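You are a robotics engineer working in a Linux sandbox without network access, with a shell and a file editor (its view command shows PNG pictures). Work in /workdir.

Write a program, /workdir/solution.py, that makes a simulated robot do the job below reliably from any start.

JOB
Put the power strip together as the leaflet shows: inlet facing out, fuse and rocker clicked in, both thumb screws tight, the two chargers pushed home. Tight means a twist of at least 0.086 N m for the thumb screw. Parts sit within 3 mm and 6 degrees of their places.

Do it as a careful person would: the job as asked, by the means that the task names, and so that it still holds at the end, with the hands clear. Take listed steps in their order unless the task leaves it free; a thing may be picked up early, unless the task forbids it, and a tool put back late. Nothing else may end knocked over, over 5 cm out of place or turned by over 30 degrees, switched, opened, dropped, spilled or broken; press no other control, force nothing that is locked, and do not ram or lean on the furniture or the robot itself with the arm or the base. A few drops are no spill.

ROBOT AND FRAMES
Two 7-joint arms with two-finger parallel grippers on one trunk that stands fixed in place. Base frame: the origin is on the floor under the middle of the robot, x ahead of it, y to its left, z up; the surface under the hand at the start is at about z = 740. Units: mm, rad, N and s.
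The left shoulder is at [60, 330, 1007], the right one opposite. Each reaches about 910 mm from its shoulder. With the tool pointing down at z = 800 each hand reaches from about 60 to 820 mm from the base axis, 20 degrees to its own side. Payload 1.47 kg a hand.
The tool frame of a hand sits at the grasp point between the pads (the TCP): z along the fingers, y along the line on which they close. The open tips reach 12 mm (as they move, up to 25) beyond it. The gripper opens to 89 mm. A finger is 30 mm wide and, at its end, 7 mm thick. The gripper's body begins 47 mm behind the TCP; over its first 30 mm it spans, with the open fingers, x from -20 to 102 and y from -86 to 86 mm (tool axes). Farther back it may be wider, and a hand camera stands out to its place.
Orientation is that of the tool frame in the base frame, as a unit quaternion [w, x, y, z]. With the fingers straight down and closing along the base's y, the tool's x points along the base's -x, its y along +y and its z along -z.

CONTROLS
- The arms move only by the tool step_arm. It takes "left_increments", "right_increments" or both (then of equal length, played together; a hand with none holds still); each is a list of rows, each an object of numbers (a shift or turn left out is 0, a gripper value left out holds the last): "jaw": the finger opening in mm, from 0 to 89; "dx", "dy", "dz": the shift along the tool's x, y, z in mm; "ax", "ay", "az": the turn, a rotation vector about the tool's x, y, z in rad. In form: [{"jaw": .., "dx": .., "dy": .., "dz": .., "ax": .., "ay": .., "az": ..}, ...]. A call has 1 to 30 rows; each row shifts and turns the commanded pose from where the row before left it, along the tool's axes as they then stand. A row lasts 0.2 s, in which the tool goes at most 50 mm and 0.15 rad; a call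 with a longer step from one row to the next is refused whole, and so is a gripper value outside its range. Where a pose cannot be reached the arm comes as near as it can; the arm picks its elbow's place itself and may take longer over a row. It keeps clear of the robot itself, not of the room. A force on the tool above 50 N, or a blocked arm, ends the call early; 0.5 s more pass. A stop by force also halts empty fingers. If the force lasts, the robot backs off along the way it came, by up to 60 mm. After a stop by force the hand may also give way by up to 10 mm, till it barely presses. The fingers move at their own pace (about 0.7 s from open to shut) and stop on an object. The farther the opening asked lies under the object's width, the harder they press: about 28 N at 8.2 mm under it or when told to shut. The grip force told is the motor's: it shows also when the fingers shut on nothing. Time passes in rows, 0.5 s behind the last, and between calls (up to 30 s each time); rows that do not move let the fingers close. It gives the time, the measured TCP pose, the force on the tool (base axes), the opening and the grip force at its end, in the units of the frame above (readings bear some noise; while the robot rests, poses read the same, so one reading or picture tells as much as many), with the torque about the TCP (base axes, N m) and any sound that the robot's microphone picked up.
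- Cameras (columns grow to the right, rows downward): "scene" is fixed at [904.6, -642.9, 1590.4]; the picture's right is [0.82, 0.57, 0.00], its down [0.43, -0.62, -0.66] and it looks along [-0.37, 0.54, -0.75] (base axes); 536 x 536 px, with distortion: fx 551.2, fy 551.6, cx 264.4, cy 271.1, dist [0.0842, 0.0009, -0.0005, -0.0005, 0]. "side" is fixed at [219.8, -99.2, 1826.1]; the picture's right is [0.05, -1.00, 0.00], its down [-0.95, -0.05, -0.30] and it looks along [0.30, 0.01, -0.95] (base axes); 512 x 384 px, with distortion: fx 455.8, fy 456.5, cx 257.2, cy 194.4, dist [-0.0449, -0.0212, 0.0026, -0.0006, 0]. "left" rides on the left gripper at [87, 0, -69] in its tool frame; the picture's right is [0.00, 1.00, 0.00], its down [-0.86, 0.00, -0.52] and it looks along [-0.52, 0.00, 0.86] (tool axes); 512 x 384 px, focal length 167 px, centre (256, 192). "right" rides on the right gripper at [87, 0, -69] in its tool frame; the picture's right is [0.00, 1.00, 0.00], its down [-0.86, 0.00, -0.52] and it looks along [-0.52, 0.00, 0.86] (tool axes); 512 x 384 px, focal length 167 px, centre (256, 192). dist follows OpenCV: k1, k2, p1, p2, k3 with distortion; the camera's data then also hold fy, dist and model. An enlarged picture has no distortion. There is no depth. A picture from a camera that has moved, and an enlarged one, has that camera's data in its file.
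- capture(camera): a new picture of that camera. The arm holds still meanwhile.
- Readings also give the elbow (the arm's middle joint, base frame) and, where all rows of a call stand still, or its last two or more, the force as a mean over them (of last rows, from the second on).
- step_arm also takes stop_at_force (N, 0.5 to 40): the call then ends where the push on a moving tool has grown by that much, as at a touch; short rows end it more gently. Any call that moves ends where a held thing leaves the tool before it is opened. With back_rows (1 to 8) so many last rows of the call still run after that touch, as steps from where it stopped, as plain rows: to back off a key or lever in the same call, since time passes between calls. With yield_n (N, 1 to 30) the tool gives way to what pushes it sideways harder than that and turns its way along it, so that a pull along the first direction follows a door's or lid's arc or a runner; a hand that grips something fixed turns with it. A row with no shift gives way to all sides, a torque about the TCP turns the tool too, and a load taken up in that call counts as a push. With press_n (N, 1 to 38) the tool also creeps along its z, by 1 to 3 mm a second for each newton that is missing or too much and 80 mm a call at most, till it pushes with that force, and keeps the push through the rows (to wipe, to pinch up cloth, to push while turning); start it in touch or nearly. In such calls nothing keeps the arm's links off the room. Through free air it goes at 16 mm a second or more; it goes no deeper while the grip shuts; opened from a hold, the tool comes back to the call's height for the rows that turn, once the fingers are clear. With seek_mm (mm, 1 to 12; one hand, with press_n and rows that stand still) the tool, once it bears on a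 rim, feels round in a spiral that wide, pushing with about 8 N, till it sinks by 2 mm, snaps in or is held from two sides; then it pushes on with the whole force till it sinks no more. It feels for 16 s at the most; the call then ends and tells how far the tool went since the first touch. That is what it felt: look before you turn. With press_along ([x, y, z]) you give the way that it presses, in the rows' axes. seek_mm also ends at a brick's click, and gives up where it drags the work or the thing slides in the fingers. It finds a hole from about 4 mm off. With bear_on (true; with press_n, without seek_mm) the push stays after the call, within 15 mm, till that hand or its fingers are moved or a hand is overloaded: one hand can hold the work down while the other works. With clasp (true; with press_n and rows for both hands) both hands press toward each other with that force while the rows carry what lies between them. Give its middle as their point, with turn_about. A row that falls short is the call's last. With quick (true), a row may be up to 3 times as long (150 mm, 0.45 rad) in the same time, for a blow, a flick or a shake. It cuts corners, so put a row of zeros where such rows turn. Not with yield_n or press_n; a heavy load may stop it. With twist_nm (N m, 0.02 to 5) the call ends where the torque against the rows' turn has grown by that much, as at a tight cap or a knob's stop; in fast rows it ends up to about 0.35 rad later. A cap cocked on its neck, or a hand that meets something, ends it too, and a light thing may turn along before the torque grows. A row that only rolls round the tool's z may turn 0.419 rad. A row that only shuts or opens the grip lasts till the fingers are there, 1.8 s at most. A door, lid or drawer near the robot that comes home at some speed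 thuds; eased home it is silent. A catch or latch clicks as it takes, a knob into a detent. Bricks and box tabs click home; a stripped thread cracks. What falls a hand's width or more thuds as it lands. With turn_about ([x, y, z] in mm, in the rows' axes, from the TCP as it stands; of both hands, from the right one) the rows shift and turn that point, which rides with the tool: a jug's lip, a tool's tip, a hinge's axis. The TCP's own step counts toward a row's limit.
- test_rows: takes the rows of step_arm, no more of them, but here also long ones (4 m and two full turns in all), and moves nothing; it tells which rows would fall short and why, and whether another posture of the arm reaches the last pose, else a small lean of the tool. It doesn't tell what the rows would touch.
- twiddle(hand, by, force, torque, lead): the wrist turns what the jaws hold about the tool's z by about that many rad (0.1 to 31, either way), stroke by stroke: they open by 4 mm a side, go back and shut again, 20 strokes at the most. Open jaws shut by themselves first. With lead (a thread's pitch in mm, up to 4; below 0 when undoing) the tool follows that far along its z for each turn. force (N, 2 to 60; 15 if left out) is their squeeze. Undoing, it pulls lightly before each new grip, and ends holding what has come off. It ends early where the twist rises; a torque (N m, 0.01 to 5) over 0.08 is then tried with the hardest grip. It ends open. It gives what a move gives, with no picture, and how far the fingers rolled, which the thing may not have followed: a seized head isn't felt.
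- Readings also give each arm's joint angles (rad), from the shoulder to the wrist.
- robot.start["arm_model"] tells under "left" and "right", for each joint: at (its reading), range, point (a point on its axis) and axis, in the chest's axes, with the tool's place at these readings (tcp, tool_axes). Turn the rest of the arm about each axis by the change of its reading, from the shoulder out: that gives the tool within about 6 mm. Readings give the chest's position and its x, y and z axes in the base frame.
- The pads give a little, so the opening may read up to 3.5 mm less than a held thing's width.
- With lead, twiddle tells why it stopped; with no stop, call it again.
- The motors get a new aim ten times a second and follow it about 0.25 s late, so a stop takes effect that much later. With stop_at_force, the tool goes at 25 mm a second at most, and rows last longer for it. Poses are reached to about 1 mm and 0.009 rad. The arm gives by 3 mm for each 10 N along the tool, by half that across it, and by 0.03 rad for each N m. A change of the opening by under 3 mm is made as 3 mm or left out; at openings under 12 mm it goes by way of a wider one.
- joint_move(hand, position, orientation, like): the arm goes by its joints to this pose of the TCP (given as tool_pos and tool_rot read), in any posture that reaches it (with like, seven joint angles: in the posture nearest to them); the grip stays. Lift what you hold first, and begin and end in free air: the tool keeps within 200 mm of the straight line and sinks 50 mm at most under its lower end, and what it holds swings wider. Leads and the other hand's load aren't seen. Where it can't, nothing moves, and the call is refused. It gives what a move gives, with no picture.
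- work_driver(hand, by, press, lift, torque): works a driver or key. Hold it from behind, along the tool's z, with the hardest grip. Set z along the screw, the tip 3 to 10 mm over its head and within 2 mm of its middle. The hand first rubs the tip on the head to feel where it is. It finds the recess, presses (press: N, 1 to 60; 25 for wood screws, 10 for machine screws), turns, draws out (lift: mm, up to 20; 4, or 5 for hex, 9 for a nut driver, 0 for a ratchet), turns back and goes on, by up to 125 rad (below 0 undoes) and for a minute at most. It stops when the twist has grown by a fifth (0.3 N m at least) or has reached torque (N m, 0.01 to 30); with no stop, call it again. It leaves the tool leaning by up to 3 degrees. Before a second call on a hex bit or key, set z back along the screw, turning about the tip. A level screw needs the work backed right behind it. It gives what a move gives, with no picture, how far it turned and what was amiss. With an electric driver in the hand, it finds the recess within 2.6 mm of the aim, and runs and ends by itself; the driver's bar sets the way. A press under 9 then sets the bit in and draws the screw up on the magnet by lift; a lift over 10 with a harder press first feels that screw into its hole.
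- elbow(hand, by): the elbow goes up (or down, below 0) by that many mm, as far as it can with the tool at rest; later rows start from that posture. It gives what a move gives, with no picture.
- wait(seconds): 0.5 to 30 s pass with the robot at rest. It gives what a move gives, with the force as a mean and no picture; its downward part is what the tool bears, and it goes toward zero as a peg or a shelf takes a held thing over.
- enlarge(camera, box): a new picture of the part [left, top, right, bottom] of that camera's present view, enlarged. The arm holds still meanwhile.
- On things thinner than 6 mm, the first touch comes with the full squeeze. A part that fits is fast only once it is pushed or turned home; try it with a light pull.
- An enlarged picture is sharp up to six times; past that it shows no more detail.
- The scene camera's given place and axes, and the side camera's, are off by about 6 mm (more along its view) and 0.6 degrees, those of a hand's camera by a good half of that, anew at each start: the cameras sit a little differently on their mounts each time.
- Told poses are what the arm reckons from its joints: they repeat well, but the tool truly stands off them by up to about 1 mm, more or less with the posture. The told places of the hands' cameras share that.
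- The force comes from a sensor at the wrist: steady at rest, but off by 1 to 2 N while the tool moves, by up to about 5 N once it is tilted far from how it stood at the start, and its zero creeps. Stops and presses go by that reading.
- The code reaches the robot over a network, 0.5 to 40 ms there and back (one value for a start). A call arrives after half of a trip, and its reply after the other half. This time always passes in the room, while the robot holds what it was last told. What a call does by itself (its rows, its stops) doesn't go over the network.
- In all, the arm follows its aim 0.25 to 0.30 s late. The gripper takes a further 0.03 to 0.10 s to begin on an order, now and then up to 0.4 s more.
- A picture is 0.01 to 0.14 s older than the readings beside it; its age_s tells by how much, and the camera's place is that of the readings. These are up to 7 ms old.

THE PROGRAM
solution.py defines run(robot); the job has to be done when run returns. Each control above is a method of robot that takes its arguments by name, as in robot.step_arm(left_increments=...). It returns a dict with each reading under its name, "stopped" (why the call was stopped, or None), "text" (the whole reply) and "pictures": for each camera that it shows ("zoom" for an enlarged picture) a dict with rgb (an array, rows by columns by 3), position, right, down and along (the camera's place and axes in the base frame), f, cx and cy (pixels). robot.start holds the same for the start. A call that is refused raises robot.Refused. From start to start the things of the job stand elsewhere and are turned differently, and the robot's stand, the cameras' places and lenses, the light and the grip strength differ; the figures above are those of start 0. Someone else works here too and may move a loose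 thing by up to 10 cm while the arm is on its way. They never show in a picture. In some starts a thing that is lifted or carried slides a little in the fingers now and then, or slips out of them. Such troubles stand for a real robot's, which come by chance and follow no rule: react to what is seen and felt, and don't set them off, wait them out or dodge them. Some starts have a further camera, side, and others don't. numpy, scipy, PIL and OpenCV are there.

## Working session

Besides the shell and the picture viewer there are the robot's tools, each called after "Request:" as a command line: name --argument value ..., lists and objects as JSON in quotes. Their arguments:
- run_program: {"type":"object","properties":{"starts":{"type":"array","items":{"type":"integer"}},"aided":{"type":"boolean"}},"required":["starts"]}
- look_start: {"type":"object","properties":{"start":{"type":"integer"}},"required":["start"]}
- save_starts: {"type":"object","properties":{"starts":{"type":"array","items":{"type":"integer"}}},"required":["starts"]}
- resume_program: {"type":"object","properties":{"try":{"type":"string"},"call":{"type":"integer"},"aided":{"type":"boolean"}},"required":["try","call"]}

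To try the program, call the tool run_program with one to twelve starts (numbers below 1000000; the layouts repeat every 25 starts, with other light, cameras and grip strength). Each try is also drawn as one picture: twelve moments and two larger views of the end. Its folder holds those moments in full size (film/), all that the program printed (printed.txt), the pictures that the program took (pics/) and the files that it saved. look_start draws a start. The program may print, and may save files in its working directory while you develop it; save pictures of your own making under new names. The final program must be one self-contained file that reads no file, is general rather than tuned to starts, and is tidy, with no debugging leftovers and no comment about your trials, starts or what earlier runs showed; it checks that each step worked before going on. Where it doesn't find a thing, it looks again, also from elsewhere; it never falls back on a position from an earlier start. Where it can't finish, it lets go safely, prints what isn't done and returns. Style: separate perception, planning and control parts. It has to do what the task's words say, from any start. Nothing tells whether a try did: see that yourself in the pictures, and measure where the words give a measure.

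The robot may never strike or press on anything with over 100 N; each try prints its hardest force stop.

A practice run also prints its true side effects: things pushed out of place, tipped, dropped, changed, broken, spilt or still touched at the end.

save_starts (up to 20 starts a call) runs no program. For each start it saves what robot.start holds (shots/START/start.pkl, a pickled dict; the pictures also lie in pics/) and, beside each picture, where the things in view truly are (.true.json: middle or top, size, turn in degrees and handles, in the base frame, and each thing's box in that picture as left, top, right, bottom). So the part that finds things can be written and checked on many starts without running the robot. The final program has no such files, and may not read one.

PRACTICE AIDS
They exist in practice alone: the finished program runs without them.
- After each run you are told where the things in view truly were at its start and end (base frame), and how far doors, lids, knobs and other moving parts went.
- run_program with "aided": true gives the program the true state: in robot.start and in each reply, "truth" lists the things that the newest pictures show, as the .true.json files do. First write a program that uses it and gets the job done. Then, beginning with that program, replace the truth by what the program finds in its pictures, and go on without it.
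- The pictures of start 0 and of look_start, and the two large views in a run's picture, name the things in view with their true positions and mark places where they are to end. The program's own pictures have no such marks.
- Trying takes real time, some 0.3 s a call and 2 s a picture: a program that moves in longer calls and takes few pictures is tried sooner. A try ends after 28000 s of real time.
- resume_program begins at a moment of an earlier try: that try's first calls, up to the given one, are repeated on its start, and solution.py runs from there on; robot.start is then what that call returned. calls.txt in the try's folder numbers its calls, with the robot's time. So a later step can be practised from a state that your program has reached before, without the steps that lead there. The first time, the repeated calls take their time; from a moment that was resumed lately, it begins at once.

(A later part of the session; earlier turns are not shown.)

```bash
cd /workdir && cat src/80_work.py
```

```text
FAR_VIEWS = (130, 340), (350, 0, -350)
CLOSE_VIEWS = (90, 240, 390), (480, 240, 0, -240, -480)


class Body:
    """Gets about and looks about, with one hand at a time while the other waits aside."""

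    def __init__(self, robot):
        self.scene = Scene()
        self.arms = {hand: Arm(robot, hand) for hand in HANDS}
        self.arm = self.arms["right"]
        self.held = None
        self.intent = None          # the pose of the tool that is being worked toward

    def room(self):
        return Room(self.scene, [self.held and self.held.thing])

    def load(self):
        """Points of the hand and of what it holds, in the tool's axes."""
        hand = hand_outline(self.arm.opening, self.arm.opening)
        if not self.held:
            return hand
        points = self.held.thing.kind.shape.points
        return np.vstack([hand, carry(self.held.pose, points[some_of(len(points), 200)])])

    def travel(self, tool, like=None):
        """Goes to a pose in free air; first up, if there is no free way from where the hand is."""
        room = self.room()
        joints = room.posture(self.arm.hand, tool, like)[0]
        for _ in range(0 if joints is None else 3):
            if way := room.way(self.arm.hand, self.arm.joints, joints, self.load()):
                for start, end in itertools.pairwise([self.arm.joints, *way]):
                    self.arm.swing(start, end)
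                return
            self.withdraw(40)
        raise Trouble("no free way was found for the arm")

    def hover_over(self, tool, like):
        self.intent = tool
        self.travel(shifted(tool, max(self.room().rise_needed(tool, self.load()), 30 if self.held else 50) * Z), like)

    def withdraw(self, least=0):
        """Goes straight up, slowly at first, till the hand and its load are clear, or as far as the arm reaches."""
        start, rise = self.arm.aim, min(max(self.room().rise_needed(self.arm.pose, self.load()), least), 150)
        heights = np.r_[np.arange(WARY, min(rise, 16), WARY), np.arange(30, rise, 15), rise]
        poses = [shifted(start, height * Z) for height in heights]
        self.arm.follow([pose for pose in poses if pose is poses[0] or len(postures(self.arm.hand, pose)[0])])

    def leave(self):
        self.withdraw(45)
        self.arm.set_jaw(WIDEST)

    def park(self):
        side = np.sign(SHOULDERS[self.arm.hand][1])
        self.travel(frame(turn(side * 20 * DEG * Z) @ FINGERS_DOWN, (290, side * 470, 1020)))

    def use(self, hand):
        if hand != self.arm.hand:
            self.park()
            self.arm = self.arms[hand]

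    def prepare(self):
        """Learns the colours, the table and the cameras' places on the hands."""
        for arm in self.arms.values():
            arm.camera.learn_colours(arm.camera.picture((256, 192), 1))
            self.scene.learn_table(arm.camera.picture((256, 192), 1))
            for opening in (WIDEST, 60, 36, 16):
                arm.set_jaw(opening)
                arm.camera.study_fingers()
            arm.set_jaw(WIDEST)
        self.use("left")

    def look_at(self, point, distance, yaw=0, slant=0):
        """Brings a camera over a point, the busy hand's if that can do it. Tells whether it got there."""
        for hand in sorted(HANDS, key=lambda hand: length(point - SHOULDERS[hand]) + 60 * (hand != self.arm.hand)):
            tool = viewpoint(self.room(), hand, point, distance, yaw, slant)
            if tool is not None:
                with suppress(Trouble):
                    self.use(hand)
                    self.travel(tool)
                    return True
        return False

    def look_over(self, point, distance, yaw=0):
        """Scans the table around a point."""
        if self.look_at(point * (X + Y) + TABLE * Z, distance, yaw):
            self.scene.scan(self.arm.camera)

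    def outlooks(self, aheads, asides):
        """Points spread over the table, from its left to its right."""
        origin = np.array([self.scene.table_low[0], (self.scene.table_low[1] + self.scene.table_high[1]) / 2, TABLE])
        return [origin + (ahead, aside, 0) for k, aside in enumerate(asides) for ahead in aheads[::(-1) ** k]]

    def survey(self):
        for point in self.outlooks(*FAR_VIEWS):
            self.look_over(point, 370)

    def look_for_lost(self):
        """Looks from several sides at where things were lost from sight."""
        for kind, place in list(self.scene.last_places.items()):
            for distance, yaw in ((330, 0), (260, 90), (260, -90)):
                if kind in self.scene.missing():
                    self.look_over(place, distance, yaw * DEG)

    def find(self, kind):
        """Looks for a missing thing all over the table, then closer and from other sides."""
        near = self.scene.last_places.get(kind, self.arm.pose[:3, 3])
        for grid, distance, yaw in ((FAR_VIEWS, 370, 0), (CLOSE_VIEWS, 260, 70)):
            for k, point in enumerate(sorted(self.outlooks(*grid), key=lambda point: length(point - near))):
                if kind in self.scene.missing():
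                    self.look_over(point, distance, (-1) ** k * yaw * DEG)
        if kind in self.scene.missing():
            raise Trouble(f"the {kind.name} wasn't found")


class Handler(Body):
    """Picks parts up, puts them down and sets them into their seats."""

    def locate(self, seat, margin=60):
        return locate_seat(self.scene, self.arm.camera, seat, self.held, margin)

    def check_held(self, *other_poses):
        if not measure_held(self.arm.camera, self.held, *other_poses):
            raise Trouble(f"the {self.held.thing.kind.name} isn't made out between the fingers")

    def approach(self, things, goal):
        """Plans a carry and comes to hover over its thing, till what is seen from there bears the plan out."""
        for _ in range(3):
            thing, transfer = plan_fetch(self.scene, things, goal)
            if not transfer:
                self.scene.forget(min(things, key=lambda thing: thing.score))
                raise Trouble(f"no grip on the {things[0].kind.name} was found")
            grip, twin = transfer.grip, inverse(thing.pose) @ transfer.source.part
            tool = transfer.source.part @ grip.tool
            gap = Room(self.scene, [thing]).gap(tool, grip.width, grip.opening())
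            self.use(transfer.hand)
            self.hover_over(tool, transfer.source.joints)
            if not self.look_again(thing):
                self.look_over(thing.position, 240, heading(tool[:3, 0]) + 90 * DEG)
                if not {thing, *things} <= set(self.scene.things):
                    self.intent = None
                    raise Trouble("a part isn't where it was")
                self.use(transfer.hand)
                self.hover_over(tool, transfer.source.joints)
                self.look_again(thing)
            transfer.source.part = thing.pose @ twin
            change, tool = offset(transfer.source.part @ grip.tool, tool), transfer.source.part @ grip.tool
            if (length(change[:3]) < 15 and length(change[3:]) < 8 * DEG
                    and Room(self.scene, [thing]).gap(tool, grip.width, grip.opening()) > min(0.7 * gap, 2)):
                return thing, transfer
        raise Trouble("what is seen doesn't bear any plan out")

    def look_again(self, thing):
        """Measures a thing and its neighbours anew. Tells whether it shows well and none of them has gone."""
        sights = {other: self.scene.follow(self.arm.camera, other) for other in self.scene.things
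                  if other.loose and other.distance_to(thing.position) < 100}
        return sights[thing] == "seen" and thing.score > GOOD and "gone" not in sights.values()

    def pick(self, thing, transfer):
        arm, grip, room = self.arm, transfer.grip, Room(self.scene, [thing])
        tool = transfer.source.part @ grip.tool
        askew = length(offset(transfer.source.part, nearest_twin(thing.kind, thing.pose, transfer.source.part))[3:])
        opening = next((grip.opening(play) for play in (14 + 30 * askew, 11, 8)
                        if room.gap(tool, grip.width, grip.opening(play)) > 2.5), grip.opening())
        tips = carry(tool, hand_outline(grip.width, opening))
        height = (tips[:, 2] - self.scene.ground(tips)).min()
        arm.set_jaw(opening)
        arm.move(frame(tool[:3, :3], (*tool[:2, 3], arm.aim[2, 3])))
        arm.move_warily(shifted(tool, max(3 - height, 0) * Z))
        if height < 3:
            touched = arm.feel(shifted(tool, -(height + 4) * Z), GENTLE / 2, 3)
            rise = max(height - 0.8, 0) + fingertip(grip.width) - fingertip(opening)
            arm.move(shifted(arm.aim, rise * Z) if touched else tool)
        arm.set_jaw(0)
        if not within(arm.opening - grip.width, max(-4.5, -0.6 * grip.width), 3 + 30 * askew):
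            width = arm.opening
            arm.set_jaw(opening)
            raise Trouble(f"the fingers shut to {width:.1f} mm, not on the {thing.kind.name}")
        as_it_lay = inverse(tool) @ nearest_twin(thing.kind, thing.pose, transfer.source.part)
        self.held, arm.gripped_width = Held(thing, inverse(grip.tool)), min(arm.opening, grip.width)
        self.withdraw(30)
        self.check_held(*(poses_between(self.held.pose, as_it_lay, WARY) if askew > 0.01 else ()))

    def carry_over(self, transfer, goal):
        """Brings the held part over where it is to go, and chooses that anew whenever it has slid in the fingers."""
        reached = None
        for _ in range(4):
            transfer = revise_transfer(self.scene, self.held, transfer, goal)
            if not transfer:
                break
            if transfer is reached:
                return transfer
            self.hover_over(transfer.target.part @ inverse(self.held.pose), transfer.target.joints)
            self.check_held()
            reached = transfer
        raise Trouble(f"the {self.held.thing.kind.name} can't be set down as it sits in the fingers")

    def let_go(self, play):
        thing, thing.pose, self.held = self.held.thing, self.arm.pose @ self.held.pose, None
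        self.arm.set_jaw(max(self.arm.opening + play, 12))
        self.leave()

    def height_over(self, part):
        return (self.arm.pose @ self.held.pose - part)[2, 3]

    def lower(self, part, way_in=()):
        """Lowers the held part, by way of any offsets from a pose, till it bears on something or is under that."""
        bottom = shifted(self.arm.aim, -self.height_over(part) * Z)
        for shift in (*way_in, -3.5 * Z):
            if self.arm.feel(shifted(bottom, shift)):
                break

    def put_down(self, part):
        thing = self.held.thing
        self.arm.move_warily(shifted(part, 7 * Z) @ inverse(self.held.pose))
        self.lower(part)
        self.let_go(10)
        thing.pose = resting(thing.kind, nearest_rest(thing.kind, part[:3, :3]), thing.position, TABLE)

    def line_up(self, seat, twin):
        """Brings the held part just over its seat, as measured from close by. Gives the pose to let it go in."""
        for _ in range(2):
            part = shifted(self.locate(seat), seat.standoff * Z) @ twin
            entry = max(5 - self.room().headroom(carry(part, seat.kind.shape.points)), 7)
            self.arm.move_warily(shifted(part, entry * Z) @ inverse(self.held.pose))
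            before = self.held.pose
            self.check_held()
            if length(carry(self.held.pose - before, seat.kind.shape.corners)).max() < 1:
                break
        return part

    def insert(self, seat, twin):
        """Sets the held part into its seat, feeling for that if it lands on the rim."""
        for _ in range(3):
            part = self.line_up(seat, twin)
            self.lower(part, [part[:3, :3] @ shift for shift in seat.way_in])
            if within(self.height_over(part), *RIM):
                self.arm.seek()
            if self.height_over(part) < min(RIM):
                return self.let_go(LEAST_PLAY)
            self.withdraw(15)
            self.check_held()
            self.hover_over(part @ inverse(self.held.pose), self.arm.joints)
        raise Trouble(f"the {seat.kind.name} doesn't go into its seat")

    def bring(self, things, seat=None):
        """Takes one of the things to a seat, by way of the table as often as need be, or else out of the way."""
        for _ in range(6):
            goal = seat and shifted(expected_pose(self.scene, seat), seat.standoff * Z)
            thing, transfer = self.approach(things, goal)
            self.pick(thing, transfer)
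            transfer = self.carry_over(transfer, goal)
            if transfer.final:
                self.insert(seat, inverse(goal) @ transfer.target.part)
                return thing
            self.put_down(transfer.target.part)
            if thing in things and not seat:
                return thing
            things = [thing] if thing in things else things
        raise Trouble(f"the {things[0].kind.name} doesn't come to lie as planned")

    def free_hand(self):
        """After trouble: goes clear, and lays what the fingers may still hold on a bare piece of the table."""
        arm, held = self.arm, self.held
        arm.gripped_width = 0.0
        if held:
            held.thing.pose = arm.pose @ held.pose
            self.scene.forget(held.thing)
            with suppress(Trouble):
                self.withdraw(30)
                if arm.opening > 1.5:
                    self.lay_aside()
            self.held = None
        with suppress(Trouble):
            if held and arm.opening > 1.5:
                arm.set_jaw(arm.opening + 12)
            self.leave()

    def lay_aside(self):
        """Feels its way down to the table, on the nearest bare spot that the hand can get to as it is turned."""
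        arm, room, load = self.arm, self.room(), self.load()
        part = carry(arm.aim @ self.held.pose, self.held.thing.kind.shape.corners)
        for spot in bare_spots(room, part)[:12]:
            tool = shifted(arm.aim, np.r_[spot - part.mean(0)[:2], TABLE - carry(arm.aim, load)[:, 2].min()])
            if room.working_posture(arm.hand, tool)[0] is not None:
                self.hover_over(shifted(tool, 20 * Z), arm.joints)
                break
        arm.feel(shifted(arm.aim, (TABLE - arm.aim[2, 3]) * Z), 2 * GENTLE)
        self.scene.last_places[self.held.thing.kind] = arm.pose[:3, 3]
```

```bash
cd /workdir && cat src/90_job.py src/70_arm.py
```

```text
PUSHES = (8, 14, 19, 24, 29, 34, 38, 38)
SCREW_PITCH, SCREW_TORQUE = 0.7, 0.12
FUSE_PLAY = 0.3
MOST_ATTEMPTS, MOST_TROUBLES = 3, 10


class Assembler(Handler):
    """Fills the seats in their order, and checks each before it goes on."""

    def __init__(self, robot):
        super().__init__(robot)
        self.troubles = dict.fromkeys(SEATS, 0)

    def inspect(self, thing, seat, good):
        """Measures how a part lies in its seat, from other sides too before it is taken not to be good."""
        misfit = inspect_seat(self.scene, self.arm.camera, thing, seat)
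        for yaw in (55 * DEG, -55 * DEG):
            if not (misfit and good(misfit)) and self.look_at(thing.position, 180, yaw, 28 * DEG):
                misfit = inspect_seat(self.scene, self.arm.camera, thing, seat) or misfit
        if not misfit:
            self.scene.forget(thing)
        if not (misfit and good(misfit)):
            raise Trouble(f"the {seat.kind.name} doesn't sit as it should")
        return misfit

    def review(self):
        """Checks that no part has been knocked out of its seat, as far as later ones don't cover it."""
        seated = [thing for seat in SEATS for thing in self.scene.things if thing.seat is seat]
        for k, thing in enumerate(seated):
            if not thing.seat.finish and not any(later.encloses(thing.points).any() for later in seated[k + 1:]):
                seat, thing.seat = thing.seat, None
                self.inspect(thing, seat, Misfit.home)
                thing.seat = seat

    def reach_over(self, thing, seat, height, opening, most_lean, **options):
        """Hovers over a seat. Gives the tool's pose, in the seat's axes, that has the fingertips so high over it."""
        home = expected_pose(self.scene, seat)
        plan = plan_touch(Room(self.scene, [thing]), self.arm.hand, shifted(home, height * Z), opening, most_lean,
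                          **options)
        if not plan:
            raise Trouble(f"no hand reaches the {seat.kind.name} from above")
        hand, tool, joints = plan
        self.use(hand)
        self.hover_over(tool, joints)
        return inverse(home) @ tool

    def centre(self, thing, seat):
        """The fuse has little play between its end stops: pinches its ends till it lies midway between them."""
        error, bias = misfit_of(self.scene, thing, seat).across, 0.0
        for _ in range(4):
            if abs(error) < FUSE_PLAY and not (thing.attempts and not bias):
                break
            on_seat, arm = self.reach_over(thing, seat, 2.8, 32, 0, yaws=2), self.arm
            arm.set_jaw(39)
            arm.feel(self.locate(seat, 18) @ on_seat, 2 * GENTLE)
            for dither in (0.3, 0, 0.5, 0.2, 0.7, 0.1, 0.6, 0.4):
                home = self.locate(seat, 18)
                across = np.cross(Z, home[:3, 0])
                tool = shifted(home @ on_seat, bias * across)
                missing = (tool - arm.camera.last_tool)[:3, 3] @ across
                if abs(missing) < 0.6 * FUSE_PLAY:
                    break
                arm.move(shifted(tool, 0.5 * missing * across + dither * Z))
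            arm.set_jaw(30)
            arm.set_jaw(38)
            self.leave()
            error = self.inspect(thing, seat, Misfit.entered).across
            bias -= 0.6 * error

    def press_till_click(self, tool):
        """Pushes harder and harder toward a pose of the tool, unless the fingers slip past that."""
        for force in PUSHES:
            if not self.clicked() and (self.arm.pose - tool)[2, 3] > -6:
                self.arm.press(force)

    def plug_in(self, thing, seat):
        """Pushes a charger in by its sides, which softens its snap."""
        on_seat, arm = self.reach_over(thing, seat, 18, 48, 0, yaws=2), self.arm
        tool = self.locate(seat) @ on_seat
        arm.set_jaw(48)
        arm.move_warily(shifted(tool, 10 * Z))
        arm.set_jaw(0)
        self.press_till_click(tool)
        arm.set_jaw(48)
        self.leave()

    def push_on(self, thing, seat):
        """Pushes on a part with shut fingers. Tells whether they feel it to be all the way down."""
        top = (seat.kind.shape.points @ seat.pose[2, :3]).max()
        on_seat, arm = self.reach_over(thing, seat, top, 0, 30 * DEG), self.arm
        tool = self.locate(seat) @ on_seat
        arm.set_jaw(0)
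        arm.move_warily(shifted(tool, (seat.standoff + 7) * Z))
        arm.feel(shifted(tool, -5 * Z))
        self.press_till_click(tool)
        down = abs(arm.pose - tool)[2, 3] < 0.7
        self.leave()
        return down

    def click_in(self, thing, seat):
        self.inspect(thing, seat, Misfit.entered)
        if seat.finish == "clip":
            self.centre(thing, seat)
        thing.attempts += 1
        push = self.plug_in if seat.finish == "plug" and thing.attempts == 1 else self.push_on
        down = push(thing, seat)
        if not (self.clicked() or (down and thing.attempts == MOST_ATTEMPTS)):
            raise Trouble(f"the {seat.kind.name} didn't click")

    def tighten(self, thing, seat):
        """Turns a screw down by its head till it is tight. One that binds before it is down is backed off first."""
        self.inspect(thing, seat, Misfit.entered)
        on_seat, arm, tight = self.reach_over(thing, seat, 3, 18, 0), self.arm, False
        for _ in range(8):
            misfit = inspect_seat(self.scene, arm.camera, thing, seat)
            if tight and not (misfit and misfit.high > 2):
                return self.leave()
            if tight:
                arm.twiddle(-7, -SCREW_PITCH, 2 * SCREW_TORQUE)
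            elif misfit and misfit.entered():
                arm.set_jaw(min(arm.opening, 34))
                place = carry(expected_pose(self.scene, seat), on_seat[:3, 3]) + max(misfit.high, 0) * Z
                arm.move_warily(frame(arm.aim[:3, :3], place))
            else:
                raise Trouble("the thumb screw isn't seen to stand in its hole")
            tight = arm.twiddle(16, SCREW_PITCH, SCREW_TORQUE)
        thing.attempts += 1
        raise Trouble("the thumb screw doesn't come tight")

    def clicked(self):
        return any(arm.heard_click for arm in self.arms.values())

    def supply(self, seat):
        """Gives the part that has entered a seat, after bringing one there if none has."""
        scene, kind = self.scene, seat.kind
        self.look_for_lost()
        if kind in scene.last_places or not scene.spare(kind):
            self.find(kind)
        for thing in scene.spare(kind):
            misfit = misfit_of(scene, thing, seat)
            stuck = thing.attempts == MOST_ATTEMPTS and not self.clicked()
            if (misfit.entered() if seat.finish else misfit.home()) and not stuck:
                return thing
        while strays := [thing for thing in scene.strays() if thing.kind is not kind]:
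            self.bring(strays[:1])
        if self.troubles[seat] and not scene.strays():
            self.review()
        if not scene.spare(kind):
            raise Trouble(f"the {kind.name} was lost from sight")
        thing = self.bring(scene.strays() or scene.spare(kind), seat)
        thing.attempts = 0
        return thing

    def fill(self, seat):
        thing = self.supply(seat)
        if seat.finish == "screw":
            self.tighten(thing, seat)
        elif not seat.finish:
            self.inspect(thing, seat, Misfit.home)
        elif not self.clicked():
            self.click_in(thing, seat)
        thing.seat, thing.pose = seat, expected_pose(self.scene, seat)
        for arm in self.arms.values():
            arm.heard_click = False

    def open_seats(self):
        return [seat for seat in SEATS if all(thing.seat is not seat for thing in self.scene.things)]

    def assemble(self):
        self.prepare()
        self.survey()
        self.find(BASE)
        while seats := self.open_seats():
            try:
                self.intent = None
                self.fill(seats[0])
            except Trouble as trouble:
                print(f"{seats[0].kind.name}: {trouble}")
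                self.troubles[seats[0]] += 1
                if self.troubles[seats[0]] == MOST_TROUBLES:
                    raise
                if self.intent is not None:
                    self.scene.setbacks.append(self.intent)
                place = self.arm.pose[:3, 3]
                self.free_hand()
                self.look_over(place, 330)


def run(robot):
    assembler = Assembler(robot)
    try:
        assembler.assemble()
    except Trouble as trouble:
        print(f"Giving up: {trouble}")
    finally:
        assembler.free_hand()
        with suppress(Trouble):
            assembler.park()
        left = ", ".join(seat.kind.name for seat in assembler.open_seats())
        print(f"Not done: {left}" if left else "The power strip is assembled.")
# ======================================================================================================================
# Control
# ======================================================================================================================

BRISK, WARY, GENTLE = 30, 5, 1.2    # mm a row
RIM = 1.8, 9                        # a part that bears so much too high is on the rim of its seat


class Trouble(Exception):
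    """A step didn't go as it should."""


class Refusal(Trouble):
    """The robot won't make a move."""


def poses_between(start, goal, stride):
    step = offset(goal, start)
    count = int(max(length(step[:3]) / stride, length(step[3:]) / 0.1)) + 1
    return [nudged(start, step * (k + 1) / count) for k in range(count)]


class Arm:
    """An arm's readings and its plain moves."""

    def __init__(self, robot, hand):
        self.robot, self.hand = robot, hand
        self.camera = Camera(robot, self)
        self._read(robot.start)
        self.aim = self.pose
        self.gripped_width = 0.0
        self.heard_click = False

    def _read(self, reply):
        rotation = Rotation.from_quat(np.roll(reply[f"{self.hand}_tool_rot"], -1)).as_matrix()
        self.pose = frame(rotation, reply[f"{self.hand}_tool_pos"])
        self.joints = np.array(reply[f"{self.hand}_joint angles"])
        self.force = np.array(reply[f"{self.hand}_contact_force"])
        self.opening = max(reply[f"{self.hand}_grip_width"], 0)

    def _call(self, control, **arguments):
        try:
            reply = control(**arguments)
        except self.robot.Refused as refusal:
            raise Refusal(f"a move was refused: {refusal}") from None
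        self._read(reply)
        self.heard_click |= bool(re.search(r"heard:.*(snap|click)", reply["text"]))
        if reply["stopped"] or "out of reach" in reply["text"]:
            self.aim = self.pose
        if self.opening < max(self.gripped_width - 5, 0.5 * self.gripped_width):
            self.gripped_width = 0.0
            raise Trouble("the part slipped from the fingers")
        return reply

    def follow(self, poses, jaw=None, **options):
        """Moves through the poses, a row for each. Tells whether it was stopped, which only options allow for."""
        for first in range(0, len(poses), 30):
            rows = []
            for pose in poses[first:first + 30]:
                step, self.aim = offset(inverse(self.aim) @ pose, np.eye(4)), pose
                rows.append(dict(zip(("dx", "dy", "dz", "ax", "ay", "az"), step.tolist())))
            if jaw is not None:
                rows[0]["jaw"] = float(min(jaw, WIDEST))
            reply = self._call(self.robot.step_arm, **{f"{self.hand}_increments": rows}, **options)
            if reply["stopped"] and options:
                return True
            if reply["stopped"] or ("out of reach" in reply["text"] and length((pose - self.pose)[:3, 3]) > 2):
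                raise Trouble(f"a move fell short: {reply['stopped'] or 'out of reach'}")
        return False

    def move(self, goal, stride=BRISK):
        self.follow(poses_between(self.aim, goal, stride))

    def feel(self, goal, stride=GENTLE, force=3.5):
        """Moves toward a pose till it touches something. Tells whether it did."""
        return self.follow(poses_between(self.aim, goal, stride), stop_at_force=force)

    def move_warily(self, goal):
        if self.feel(goal, WARY, 5):
            raise Trouble("the hand met something on its way down")

    def press(self, force):
        """Pushes down. A loaded arm strains outward, so it aims inward, and gives way to any sideways force left."""
        way = unit(0.25 * unit((SHOULDERS[self.hand] - self.aim[:3, 3]) * (X + Y)) - Z)
        relieved = shifted(self.aim, np.clip(0.2 * self.force, -2, 2) * (X + Y))
        self.follow([relieved] * 3, press_n=force, press_along=(way @ self.aim[:3, :3]).tolist())
        self.aim = self.pose

    def seek(self):
        """Feels round for the hole whose rim the held part bears on."""
        self.follow([self.aim] * 2, press_n=8, seek_mm=3, press_along=(-self.aim[2, :3]).tolist())
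        self.aim = self.pose

    def set_jaw(self, opening):
        self.gripped_width = 0.0
        if abs(opening - self.opening) > 1:
            self.follow([self.aim] * int(2 + abs(opening - self.opening) / 25), jaw=opening)

    def swing(self, start, end):
        """Goes from posture to posture, in pieces so short that the robot takes them and the tool hardly swerves."""
        tools = arm_at(self.hand, np.linspace(start, end, 9))[0]
        places, orientation = tools[:, :3, 3], np.roll(Rotation.from_matrix(tools[-1, :3, :3]).as_quat(), 1)
        if (length(places - np.linspace(places[0], places[-1], 9)).max() < 120
                and places[:, 2].min() > places[[0, -1], 2].min() - 30):
            with suppress(Refusal):
                reply = self._call(self.robot.joint_move, hand=self.hand, position=places[-1].tolist(),
                                   orientation=orientation.tolist(), like=end.tolist())
                if reply["stopped"]:
                    raise Trouble(f"the arm was stopped on its way: {reply['stopped']}")
                self.aim = tools[-1]
                return
        if np.abs(end - start).max() < 0.2:
            self.move(tools[-1])
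        else:
            self.swing(start, (start + end) / 2)
            self.swing((start + end) / 2, end)

    def twiddle(self, angle, lead, torque):
        """Turns what is between the fingers. Tells whether the twist rose to the torque."""
        reply = self._call(self.robot.twiddle, hand=self.hand, by=angle, force=15, torque=torque, lead=lead)
        self.aim = self.pose
        return "torque asked" in (reply["stopped"] or "")
```

```bash
cd /workdir && cat src/50_reach.py; cat dev/t_plan.py; cat mk.py; cat exp/res.py
```

```text
# ======================================================================================================================
# Planning
# ======================================================================================================================

SHOULDERS = {"left": np.array([60.0, 330, 1007]), "right": np.array([60.0, -330, 1007])}
JOINT_SIGNS = {"left": np.array([-1, 1, -1, 1, -1, 1, -1]), "right": np.ones(7)}
JOINTS_LOW = np.array([-3.05, -2.02, -3.05, -0.05, -3.05, -1.66, -3.05])
JOINTS_HIGH = np.array([3.05, 2.06, 3.05, 3.16, 3.05, 3.1, 3.05])
UPPER_ARM, FOREARM, WRIST_TO_TCP = np.array([[52.5, 0, 293], [-77.5, 0, 342.5], [-76, 0, 246.8]])
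STRAIGHT_ELBOW = 0.3998
FINGERS_DOWN = turn(np.pi * X)
UNDERSIDE = np.vstack([-Z, *(turn(a * Z) @ unit(X - dip * Z) for dip in (0, 1) for a in spread(0, 2 * np.pi, 0.8))])


def turns(axis, angles):
    """The rotation matrices for many angles about one axis."""
    skew, angles = np.cross(np.eye(3), axis), angles[:, None, None]
    return np.eye(3) + np.sin(angles) * skew + (1 - np.cos(angles)) * (skew @ skew)


def arm_at(hand, joints):
    """For each row of joint angles: the tool's pose, and points on the underside of the arm."""
    q = (joints * JOINT_SIGNS[hand]).T
    upper = turns(Z, q[0]) @ turns(Y, q[1]) @ turns(Z, q[2])
    fore = upper @ turns(Y, q[3])
    last = fore @ turns(Z, q[4]) @ turns(Y, q[5])
    elbow = SHOULDERS[hand] + upper @ UPPER_ARM
    wrist = elbow + fore @ FOREARM
    tools = np.tile(np.eye(4), (len(joints), 1, 1))
    tools[:, :3, :3], tools[:, :3, 3] = last @ turns(Z, q[6] + np.pi), wrist + last @ WRIST_TO_TCP
    balls = ((elbow, 90), (wrist - 170 * fore[..., 2], 65), (wrist, 80), (tools[:, :3, 3] - 240 * last[..., 2], 50))
    return tools, np.hstack([centre[:, None] + radius * UNDERSIDE for centre, radius in balls])


def postures(hand, tool):
    """Joint angles that give the tool this pose, one set for each roll of the wrist, and how awkward each is."""
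    roll, branch = np.tile(np.linspace(-2.85, 2.85, 229), 2), np.repeat([1, -1], 229)
    last = tool[:3, :3] @ turns(Z, -roll - np.pi)
    reach = tool[:3, 3] - last @ WRIST_TO_TCP - SHOULDERS[hand]
    upper_length, fore_length, out = length(UPPER_ARM), length(FOREARM), unit(reach)
    stretch = (dot(reach, reach) - upper_length ** 2 - fore_length ** 2) / (2 * upper_length * fore_length)
    bend = np.arccos(np.clip(stretch, -1, 1)) + STRAIGHT_ELBOW
    slant = np.arctan2(*(UPPER_ARM + turns(Y, bend) @ FOREARM).T[::2])
    across = last[..., 1] - dot(last[..., 1], out)[:, None] * out
    cosine = -dot(last[..., 1], out) / np.tan(bend - slant) / length(across)
    sine = branch * np.sqrt(np.maximum(1 - cosine ** 2, 0))
    inward = unit(cosine[:, None] * across + sine[:, None] * np.cross(out, across))
    upper = np.stack([inward, np.cross(out, inward), out], -1) @ turns(Y, -slant)
    wrist = (upper @ turns(Y, bend)).swapaxes(1, 2) @ last
    side = np.where(upper[:, 2, 0] < 0, 1, -1)
    joints = JOINT_SIGNS[hand] * np.c_[
        np.arctan2(side * upper[:, 1, 2], side * upper[:, 0, 2]), side * np.arccos(np.clip(upper[:, 2, 2], -1, 1)),
        np.arctan2(side * upper[:, 2, 1], -side * upper[:, 2, 0]), bend, np.arctan2(-wrist[:, 0, 1], wrist[:, 1, 1]),
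        np.arctan2(-wrist[:, 2, 0], wrist[:, 2, 2]), roll]
    level = unit(np.cross(Z, out))
    swivel = np.arctan2(dot(inward, level), -dot(inward, np.cross(out, level)))
    awkward = (0.5 * swivel ** 2 + 0.08 * joints[:, 4] ** 2 + 0.02 * roll ** 2 + 4 * np.maximum(stretch - 0.85, 0)
               + 1.5 * np.maximum(0.4 - np.abs(joints[:, 5]), 0) ** 2 + (joints[:, 5] < 0.15))
    possible = (within(stretch, -0.75, 0.985) & (np.abs(cosine) < 1) & (np.abs(swivel) < 1.3)
                & within(joints, JOINTS_LOW + 0.15, JOINTS_HIGH - 0.15).all(1))
    return joints[possible], awkward[possible]


class Room:
    """What the arm, the hand and a held part have to keep clear of."""
    CELL, CELLS, CORNER = 5, (300, 480), np.array([-200, -1200])

    def __init__(self, scene, without=()):
        self.scene, self._near = scene, {}
        self.points = np.vstack([np.empty((0, 3)), *(thing.points for thing in scene.things if thing not in without)])
        self.places = self.CORNER + self.CELL * np.stack(np.indices(self.CELLS), -1)
        tops = np.full(self.CELLS, TABLE, np.float32)
        np.maximum.at(tops, self.cells(self.points), self.points[:, 2])
        bare = (tops == TABLE) & within(self.places, scene.table_low, scene.table_high).all(2)
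        self.elbow_room = self.CELL * cv2.distanceTransform(np.uint8(bare), cv2.DIST_L2, 5)
        tops[~within(self.places[..., 1], min(scene.table_low[1], -600), max(scene.table_high[1], 600))] = 2000
        self.heights = cv2.dilate(tops, cv2.getStructuringElement(cv2.MORPH_ELLIPSE, (7, 7)))

    def cells(self, points):
        index = np.clip(np.int32(np.rint((points[..., :2] - self.CORNER) / self.CELL)), 0, np.array(self.CELLS) - 1)
        return index[..., 0], index[..., 1]

    def headroom(self, points):
        """The least height of the points (second last axis) over what is under or close beside them."""
        return (points[..., 2] - self.heights[self.cells(points)]).min(-1)

    def gap(self, tool, shut, opened, most=6):
        """The distance, if under most, between the hand and the nearest thing. The fingertips are tried first."""
        hand, to_hand = hand_shape(round(shut), round(opened)), inverse(tool @ FINGER_AXES)
        tips = tuple(carry(tool, 20 * Z).round(-1))
        if tips not in self._near:
            self._near[tips] = self.points[length(self.points - tips) < 35][::3]
        return hand.gap_to(carry(to_hand, self._near[tips]), 1) and hand.gap_to(carry(to_hand, self.points), most)

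    def misgivings(self, tools):
        """A cost for poses of the tool like those at which something has gone wrong."""
        return sum(2.5 * np.exp(-(((tools - failed) * (2.2, 2.2, 2.2, 0.03)) ** 2).sum((-1, -2)))
                   for failed in self.scene.setbacks)

    def posture(self, hand, tool, like=None):
        """The best joint angles for a pose, or the nearest to given ones, and their cost; none and inf if none do."""
        joints, costs = postures(hand, tool)
        costs = costs if like is None else 0.2 * costs + length(joints - like) ** 2
        for index in np.split(costs.argsort(), [1]) if len(joints) else ():
            clear = index[self.headroom(arm_at(hand, joints[index])[1]) > 15]
            if len(clear):
                return joints[clear[0]], costs[clear[0]]
        return None, np.inf

    def working_posture(self, hand, tool):
        """The same for a pose that the tool has to come down to."""
        joints, cost = self.posture(hand, tool)
        return (joints, cost) if cost < np.inf and len(postures(hand, shifted(tool, 70 * Z))[0]) else (None, np.inf)

    def rise_needed(self, tool, load):
        """How far the tool has to go up before it and its load (points in its axes) can be moved about."""
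        return max(25 - self.headroom(carry(tool, load)), 0)

    def passable(self, hand, start, end, load):
        tools, undersides = arm_at(hand, np.linspace(start, end, 3 + int(30 * np.abs(end - start).max())))
        heights = self.headroom(np.array([carry(tool, load) for tool in tools]))
        return self.headroom(undersides)[1:].min() > 5 and heights.min() > min(12, heights[0] - 3, heights[-1] - 3)

    def way(self, hand, start, end, load):
        """Postures to pass through, up to the end: as low a way as is free, drawn in toward the robot if need be."""
        ends = list(zip(arm_at(hand, np.array([start, end]))[0], (start, end)))
        for inward, up in ((0, 0), (0, 40), (60, 30), (0, 90), (140, 70), (60, 160), (240, 130), (160, 260)):
            first, second = (self.posture(hand, shifted(tool, up * Z + np.clip(pull, -inward, inward)), joints)[0]
                             for tool, joints in ends
                             for pull in [np.clip(tool[:3, 3], (330, -300, 0), (330, 300, np.inf)) - tool[:3, 3]])
            for vias in ([first], [second], [first, second]) if up else ([],):
                stations = [start, *vias, end]
                if all(via is not None for via in vias) and all(
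                        self.passable(hand, a, b, load) for a, b in itertools.pairwise(stations)):
                    return stations[1:]
        return None


def viewpoint(room, hand, point, distance, yaw, slant):
    """A pose of the tool that has its camera look down on a point at a slant, or as nearly so as the arm reaches."""
    rotation = turn(yaw * Z) @ FINGERS_DOWN @ turn((10 * DEG - slant / 2) * Y)
    eye = point + distance * turn(yaw * Z) @ turn(slant * Y) @ Z
    upright = frame(rotation, eye - rotation @ CAMERA_IN_TOOL[:3, 3])
    for lean in np.arange(0, 50, 7) * DEG:
        tool = swung(upright, lean * unit(np.cross(Z, SHOULDERS[hand] - point)), point)
        if not room.rise_needed(tool, hand_outline(0, WIDEST)) and room.posture(hand, tool)[1] < 1:
            return tool
    return None


exec(open('/workdir/dev/off.py').read())
KINDS={k.name:k for k in [*COUNTS,LEAFLET]}
def load(st):
    th,lo,hi=pickle.load(open(f'/workdir/d2/scene{st}.pkl','rb'));sc=Scene();sc.things=[Thing(KINDS[n],p,s) for n,p,s in th];sc.table_low,sc.table_high=lo,hi;return sc
def desc(T): return f'{np.arccos(np.clip(-T[2,2],-1,1))/DEG:.0f}'
if __name__=='__main__':
  for st in map(int,sys.argv[1:]):
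    sc=load(st);base=sc.of_kind(BASE)[0];out=[];T0=time.time()
    for seat in SEATS:
        goal=shifted(base.pose@seat.pose,seat.standoff*Z);t0=time.time();txt=seat.kind.name[:4]+':'
        for k in range(5):
            c=[(plan_transfer(sc,t,goal),t) for t in sc.of_kind(seat.kind) if t.loose]
            p,t=min(c,key=lambda a:a[0].cost if a[0] else 99)
            if not p: txt+=f'NONE{t.position.round()}';break
            txt+=f'{p.hand[0]}{desc(p.source.part@p.grip.tool)}>{desc(p.target.part@p.grip.tool)},{p.cost:.1f}'+('' if p.final else '+')
            t.pose=p.target.part
            if p.final: break
        t.pose=base.pose@seat.pose;t.seat=seat;out+=[txt+(f'({time.time()-t0:.0f}s)' if time.time()-t0>4 else '')]*int(not p or k>0 or p.cost>2.9 or time.time()-t0>4 or seat.kind is COVER)
    print(st,f'{time.time()-T0:.0f}s',' '.join(out),flush=True)
#!/usr/bin/env python3
# mk.py final | mk.py dev [exp.py] [state.pkl]
import sys,glob,base64,zlib
s=''.join(open(f).read().rstrip('\n')+'\n\n\n' for f in sorted(glob.glob('/workdir/src/*.py'))).rstrip('\n')+'\n'
if sys.argv[1]=='dev':
    s+=open('/workdir/dev/hook.py').read()
    for a in sys.argv[2:]:
        s+=open(a).read() if a.endswith('.py') else f'\nSTATE={base64.b64encode(zlib.compress(open(a,"rb").read()))!r}\n'
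open('/workdir/solution.py','w').write(s);compile(s,'solution.py','exec')
Assembler.prepare=lambda s: load_state(s,STATE)
Assembler.survey=lambda s: None
```

```bash
cd /workdir && grep -A17 "^== 15 " summ.txt; for l in 1 7 9; do grep -A17 "^== $l " summ.txt | grep cover; done; ls shots | head -40; ls runs/022_start1415 | head -30; grep "== state" runs/022_start1415/log.txt
```

```text
== 15 ['scene', 'right', 'left', 'side'] [ 452.5  671.7 1485.6] (536, 536, 3) [354.9, 165.5, 1091.1] [437.0, -151.2, 1021.0] [-0.0, -0.1, 1007.2] 167.4 (384, 512, 3)
   brass contact rail [719, 190, 758] [186, 7, 20] -90 0 [748, 768]
   brass contact rail [759, 160, 758] [186, 7, 20] -103 0 [748, 768]
   cartridge fuse [546, -95, 743] [6, 32, 6] -80 0 [740, 746]
   copper earth bar [675, 190, 757] [186, 6, 19] -90 0 [748, 767]
   green charger [627, 64, 763] [36, 36, 64] -160 100 [735, 792]
   mains inlet [639, 355, 752] [24, 26, 25] -67 0 [740, 765]
   red rocker [527, -180, 748] [18, 26, 16] 156 0 [740, 756]
   socket cup [571, -432, 758] [42, 44, 36] 125 0 [740, 776]
   socket cup [592, -318, 758] [42, 44, 36] -83 0 [740, 776]
   socket cup [671, -373, 758] [42, 44, 36] -180 0 [740, 776]
   socket cup [835, -402, 758] [42, 44, 36] -99 0 [740, 776]
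   strip cover [841, -21, 756] [320, 58, 33] 92 0 [740, 773]
   switch block [591, -46, 759] [22, 30, 38] 39 0 [740, 778]
   thumb screw [657, 181, 757] [18, 18, 24] 83 90 [748, 766]
   thumb screw [754, -44, 749] [18, 18, 24] 21 90 [740, 758]
   yellow charger [521, 171, 758] [36, 36, 64] -106 100 [735, 782]
== 16 ['scene', 'right', 'left', 'side'] [-112.6 1234.9 1883.5] (536, 536, 3) [431.6, 167.1, 1049.9] [440.2, -143.6, 1066.9] [0.0, 0.0, 1007.0] 167.4 (384, 512, 3)
   strip cover [818, -175, 756] [320, 58, 33] -104 0 [740, 773]
   strip cover [838, -48, 756] [320, 58, 33] -88 0 [740, 773]
   strip cover [810, -28, 756] [320, 58, 33] -87 0 [740, 773]
0
1
10
11
12
13
14
15
16
17
18
19
2
20
21
22
23
24
3
4
5
6
7
8
9
calls.txt
f0064_rescan.jpg
f0065_rescan.jpg
f0066_rescan.jpg
f0069_rescan.jpg
f0084_rescan.jpg
f0091_rescan.jpg
f0104_rescan.jpg
f0106_rescan.jpg
f0108_rescan.jpg
f0109_rescan.jpg
f0115_rescan.jpg
f0121_rescan.jpg
f0122_rescan.jpg
f0123_rescan.jpg
f0130_rescan.jpg
f0131_rescan.jpg
f0140_follow.jpg
f0141_follow.jpg
f0142_follow.jpg
f0143_follow.jpg
f0149_held.jpg
f0152_held.jpg
f0153_locate.jpg
f0155_held.jpg
f0161_locate.jpg
f0162_inspect.jpg
f0164_follow.jpg
f0165_follow.jpg
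f0166_follow.jpg
== state 0 call 136 cpu 79
== state 1 call 162 cpu 86
== state 2 call 184 cpu 93
== state 3 call 205 cpu 96
== state 4 call 280 cpu 136
== state 5 call 300 cpu 141
== state 6 call 323 cpu 146
== state 7 call 350 cpu 153
== state 8 call 372 cpu 158
== state 8b call 399 cpu 168
== state 9 call 430 cpu 177
== state 10 call 467 cpu 183
== state 10b call 494 cpu 197
== state 10c call 656 cpu 252
== state 10d call 793 cpu 285
== state 10e call 922 cpu 308
== state 10f call 1045 cpu 334
== state 10g call 1168 cpu 368
== state 10h call 1303 cpu 412
== state 10i call 1436 cpu 457
== state 10j call 1578 cpu 508
== state end call 1702 cpu 547
```

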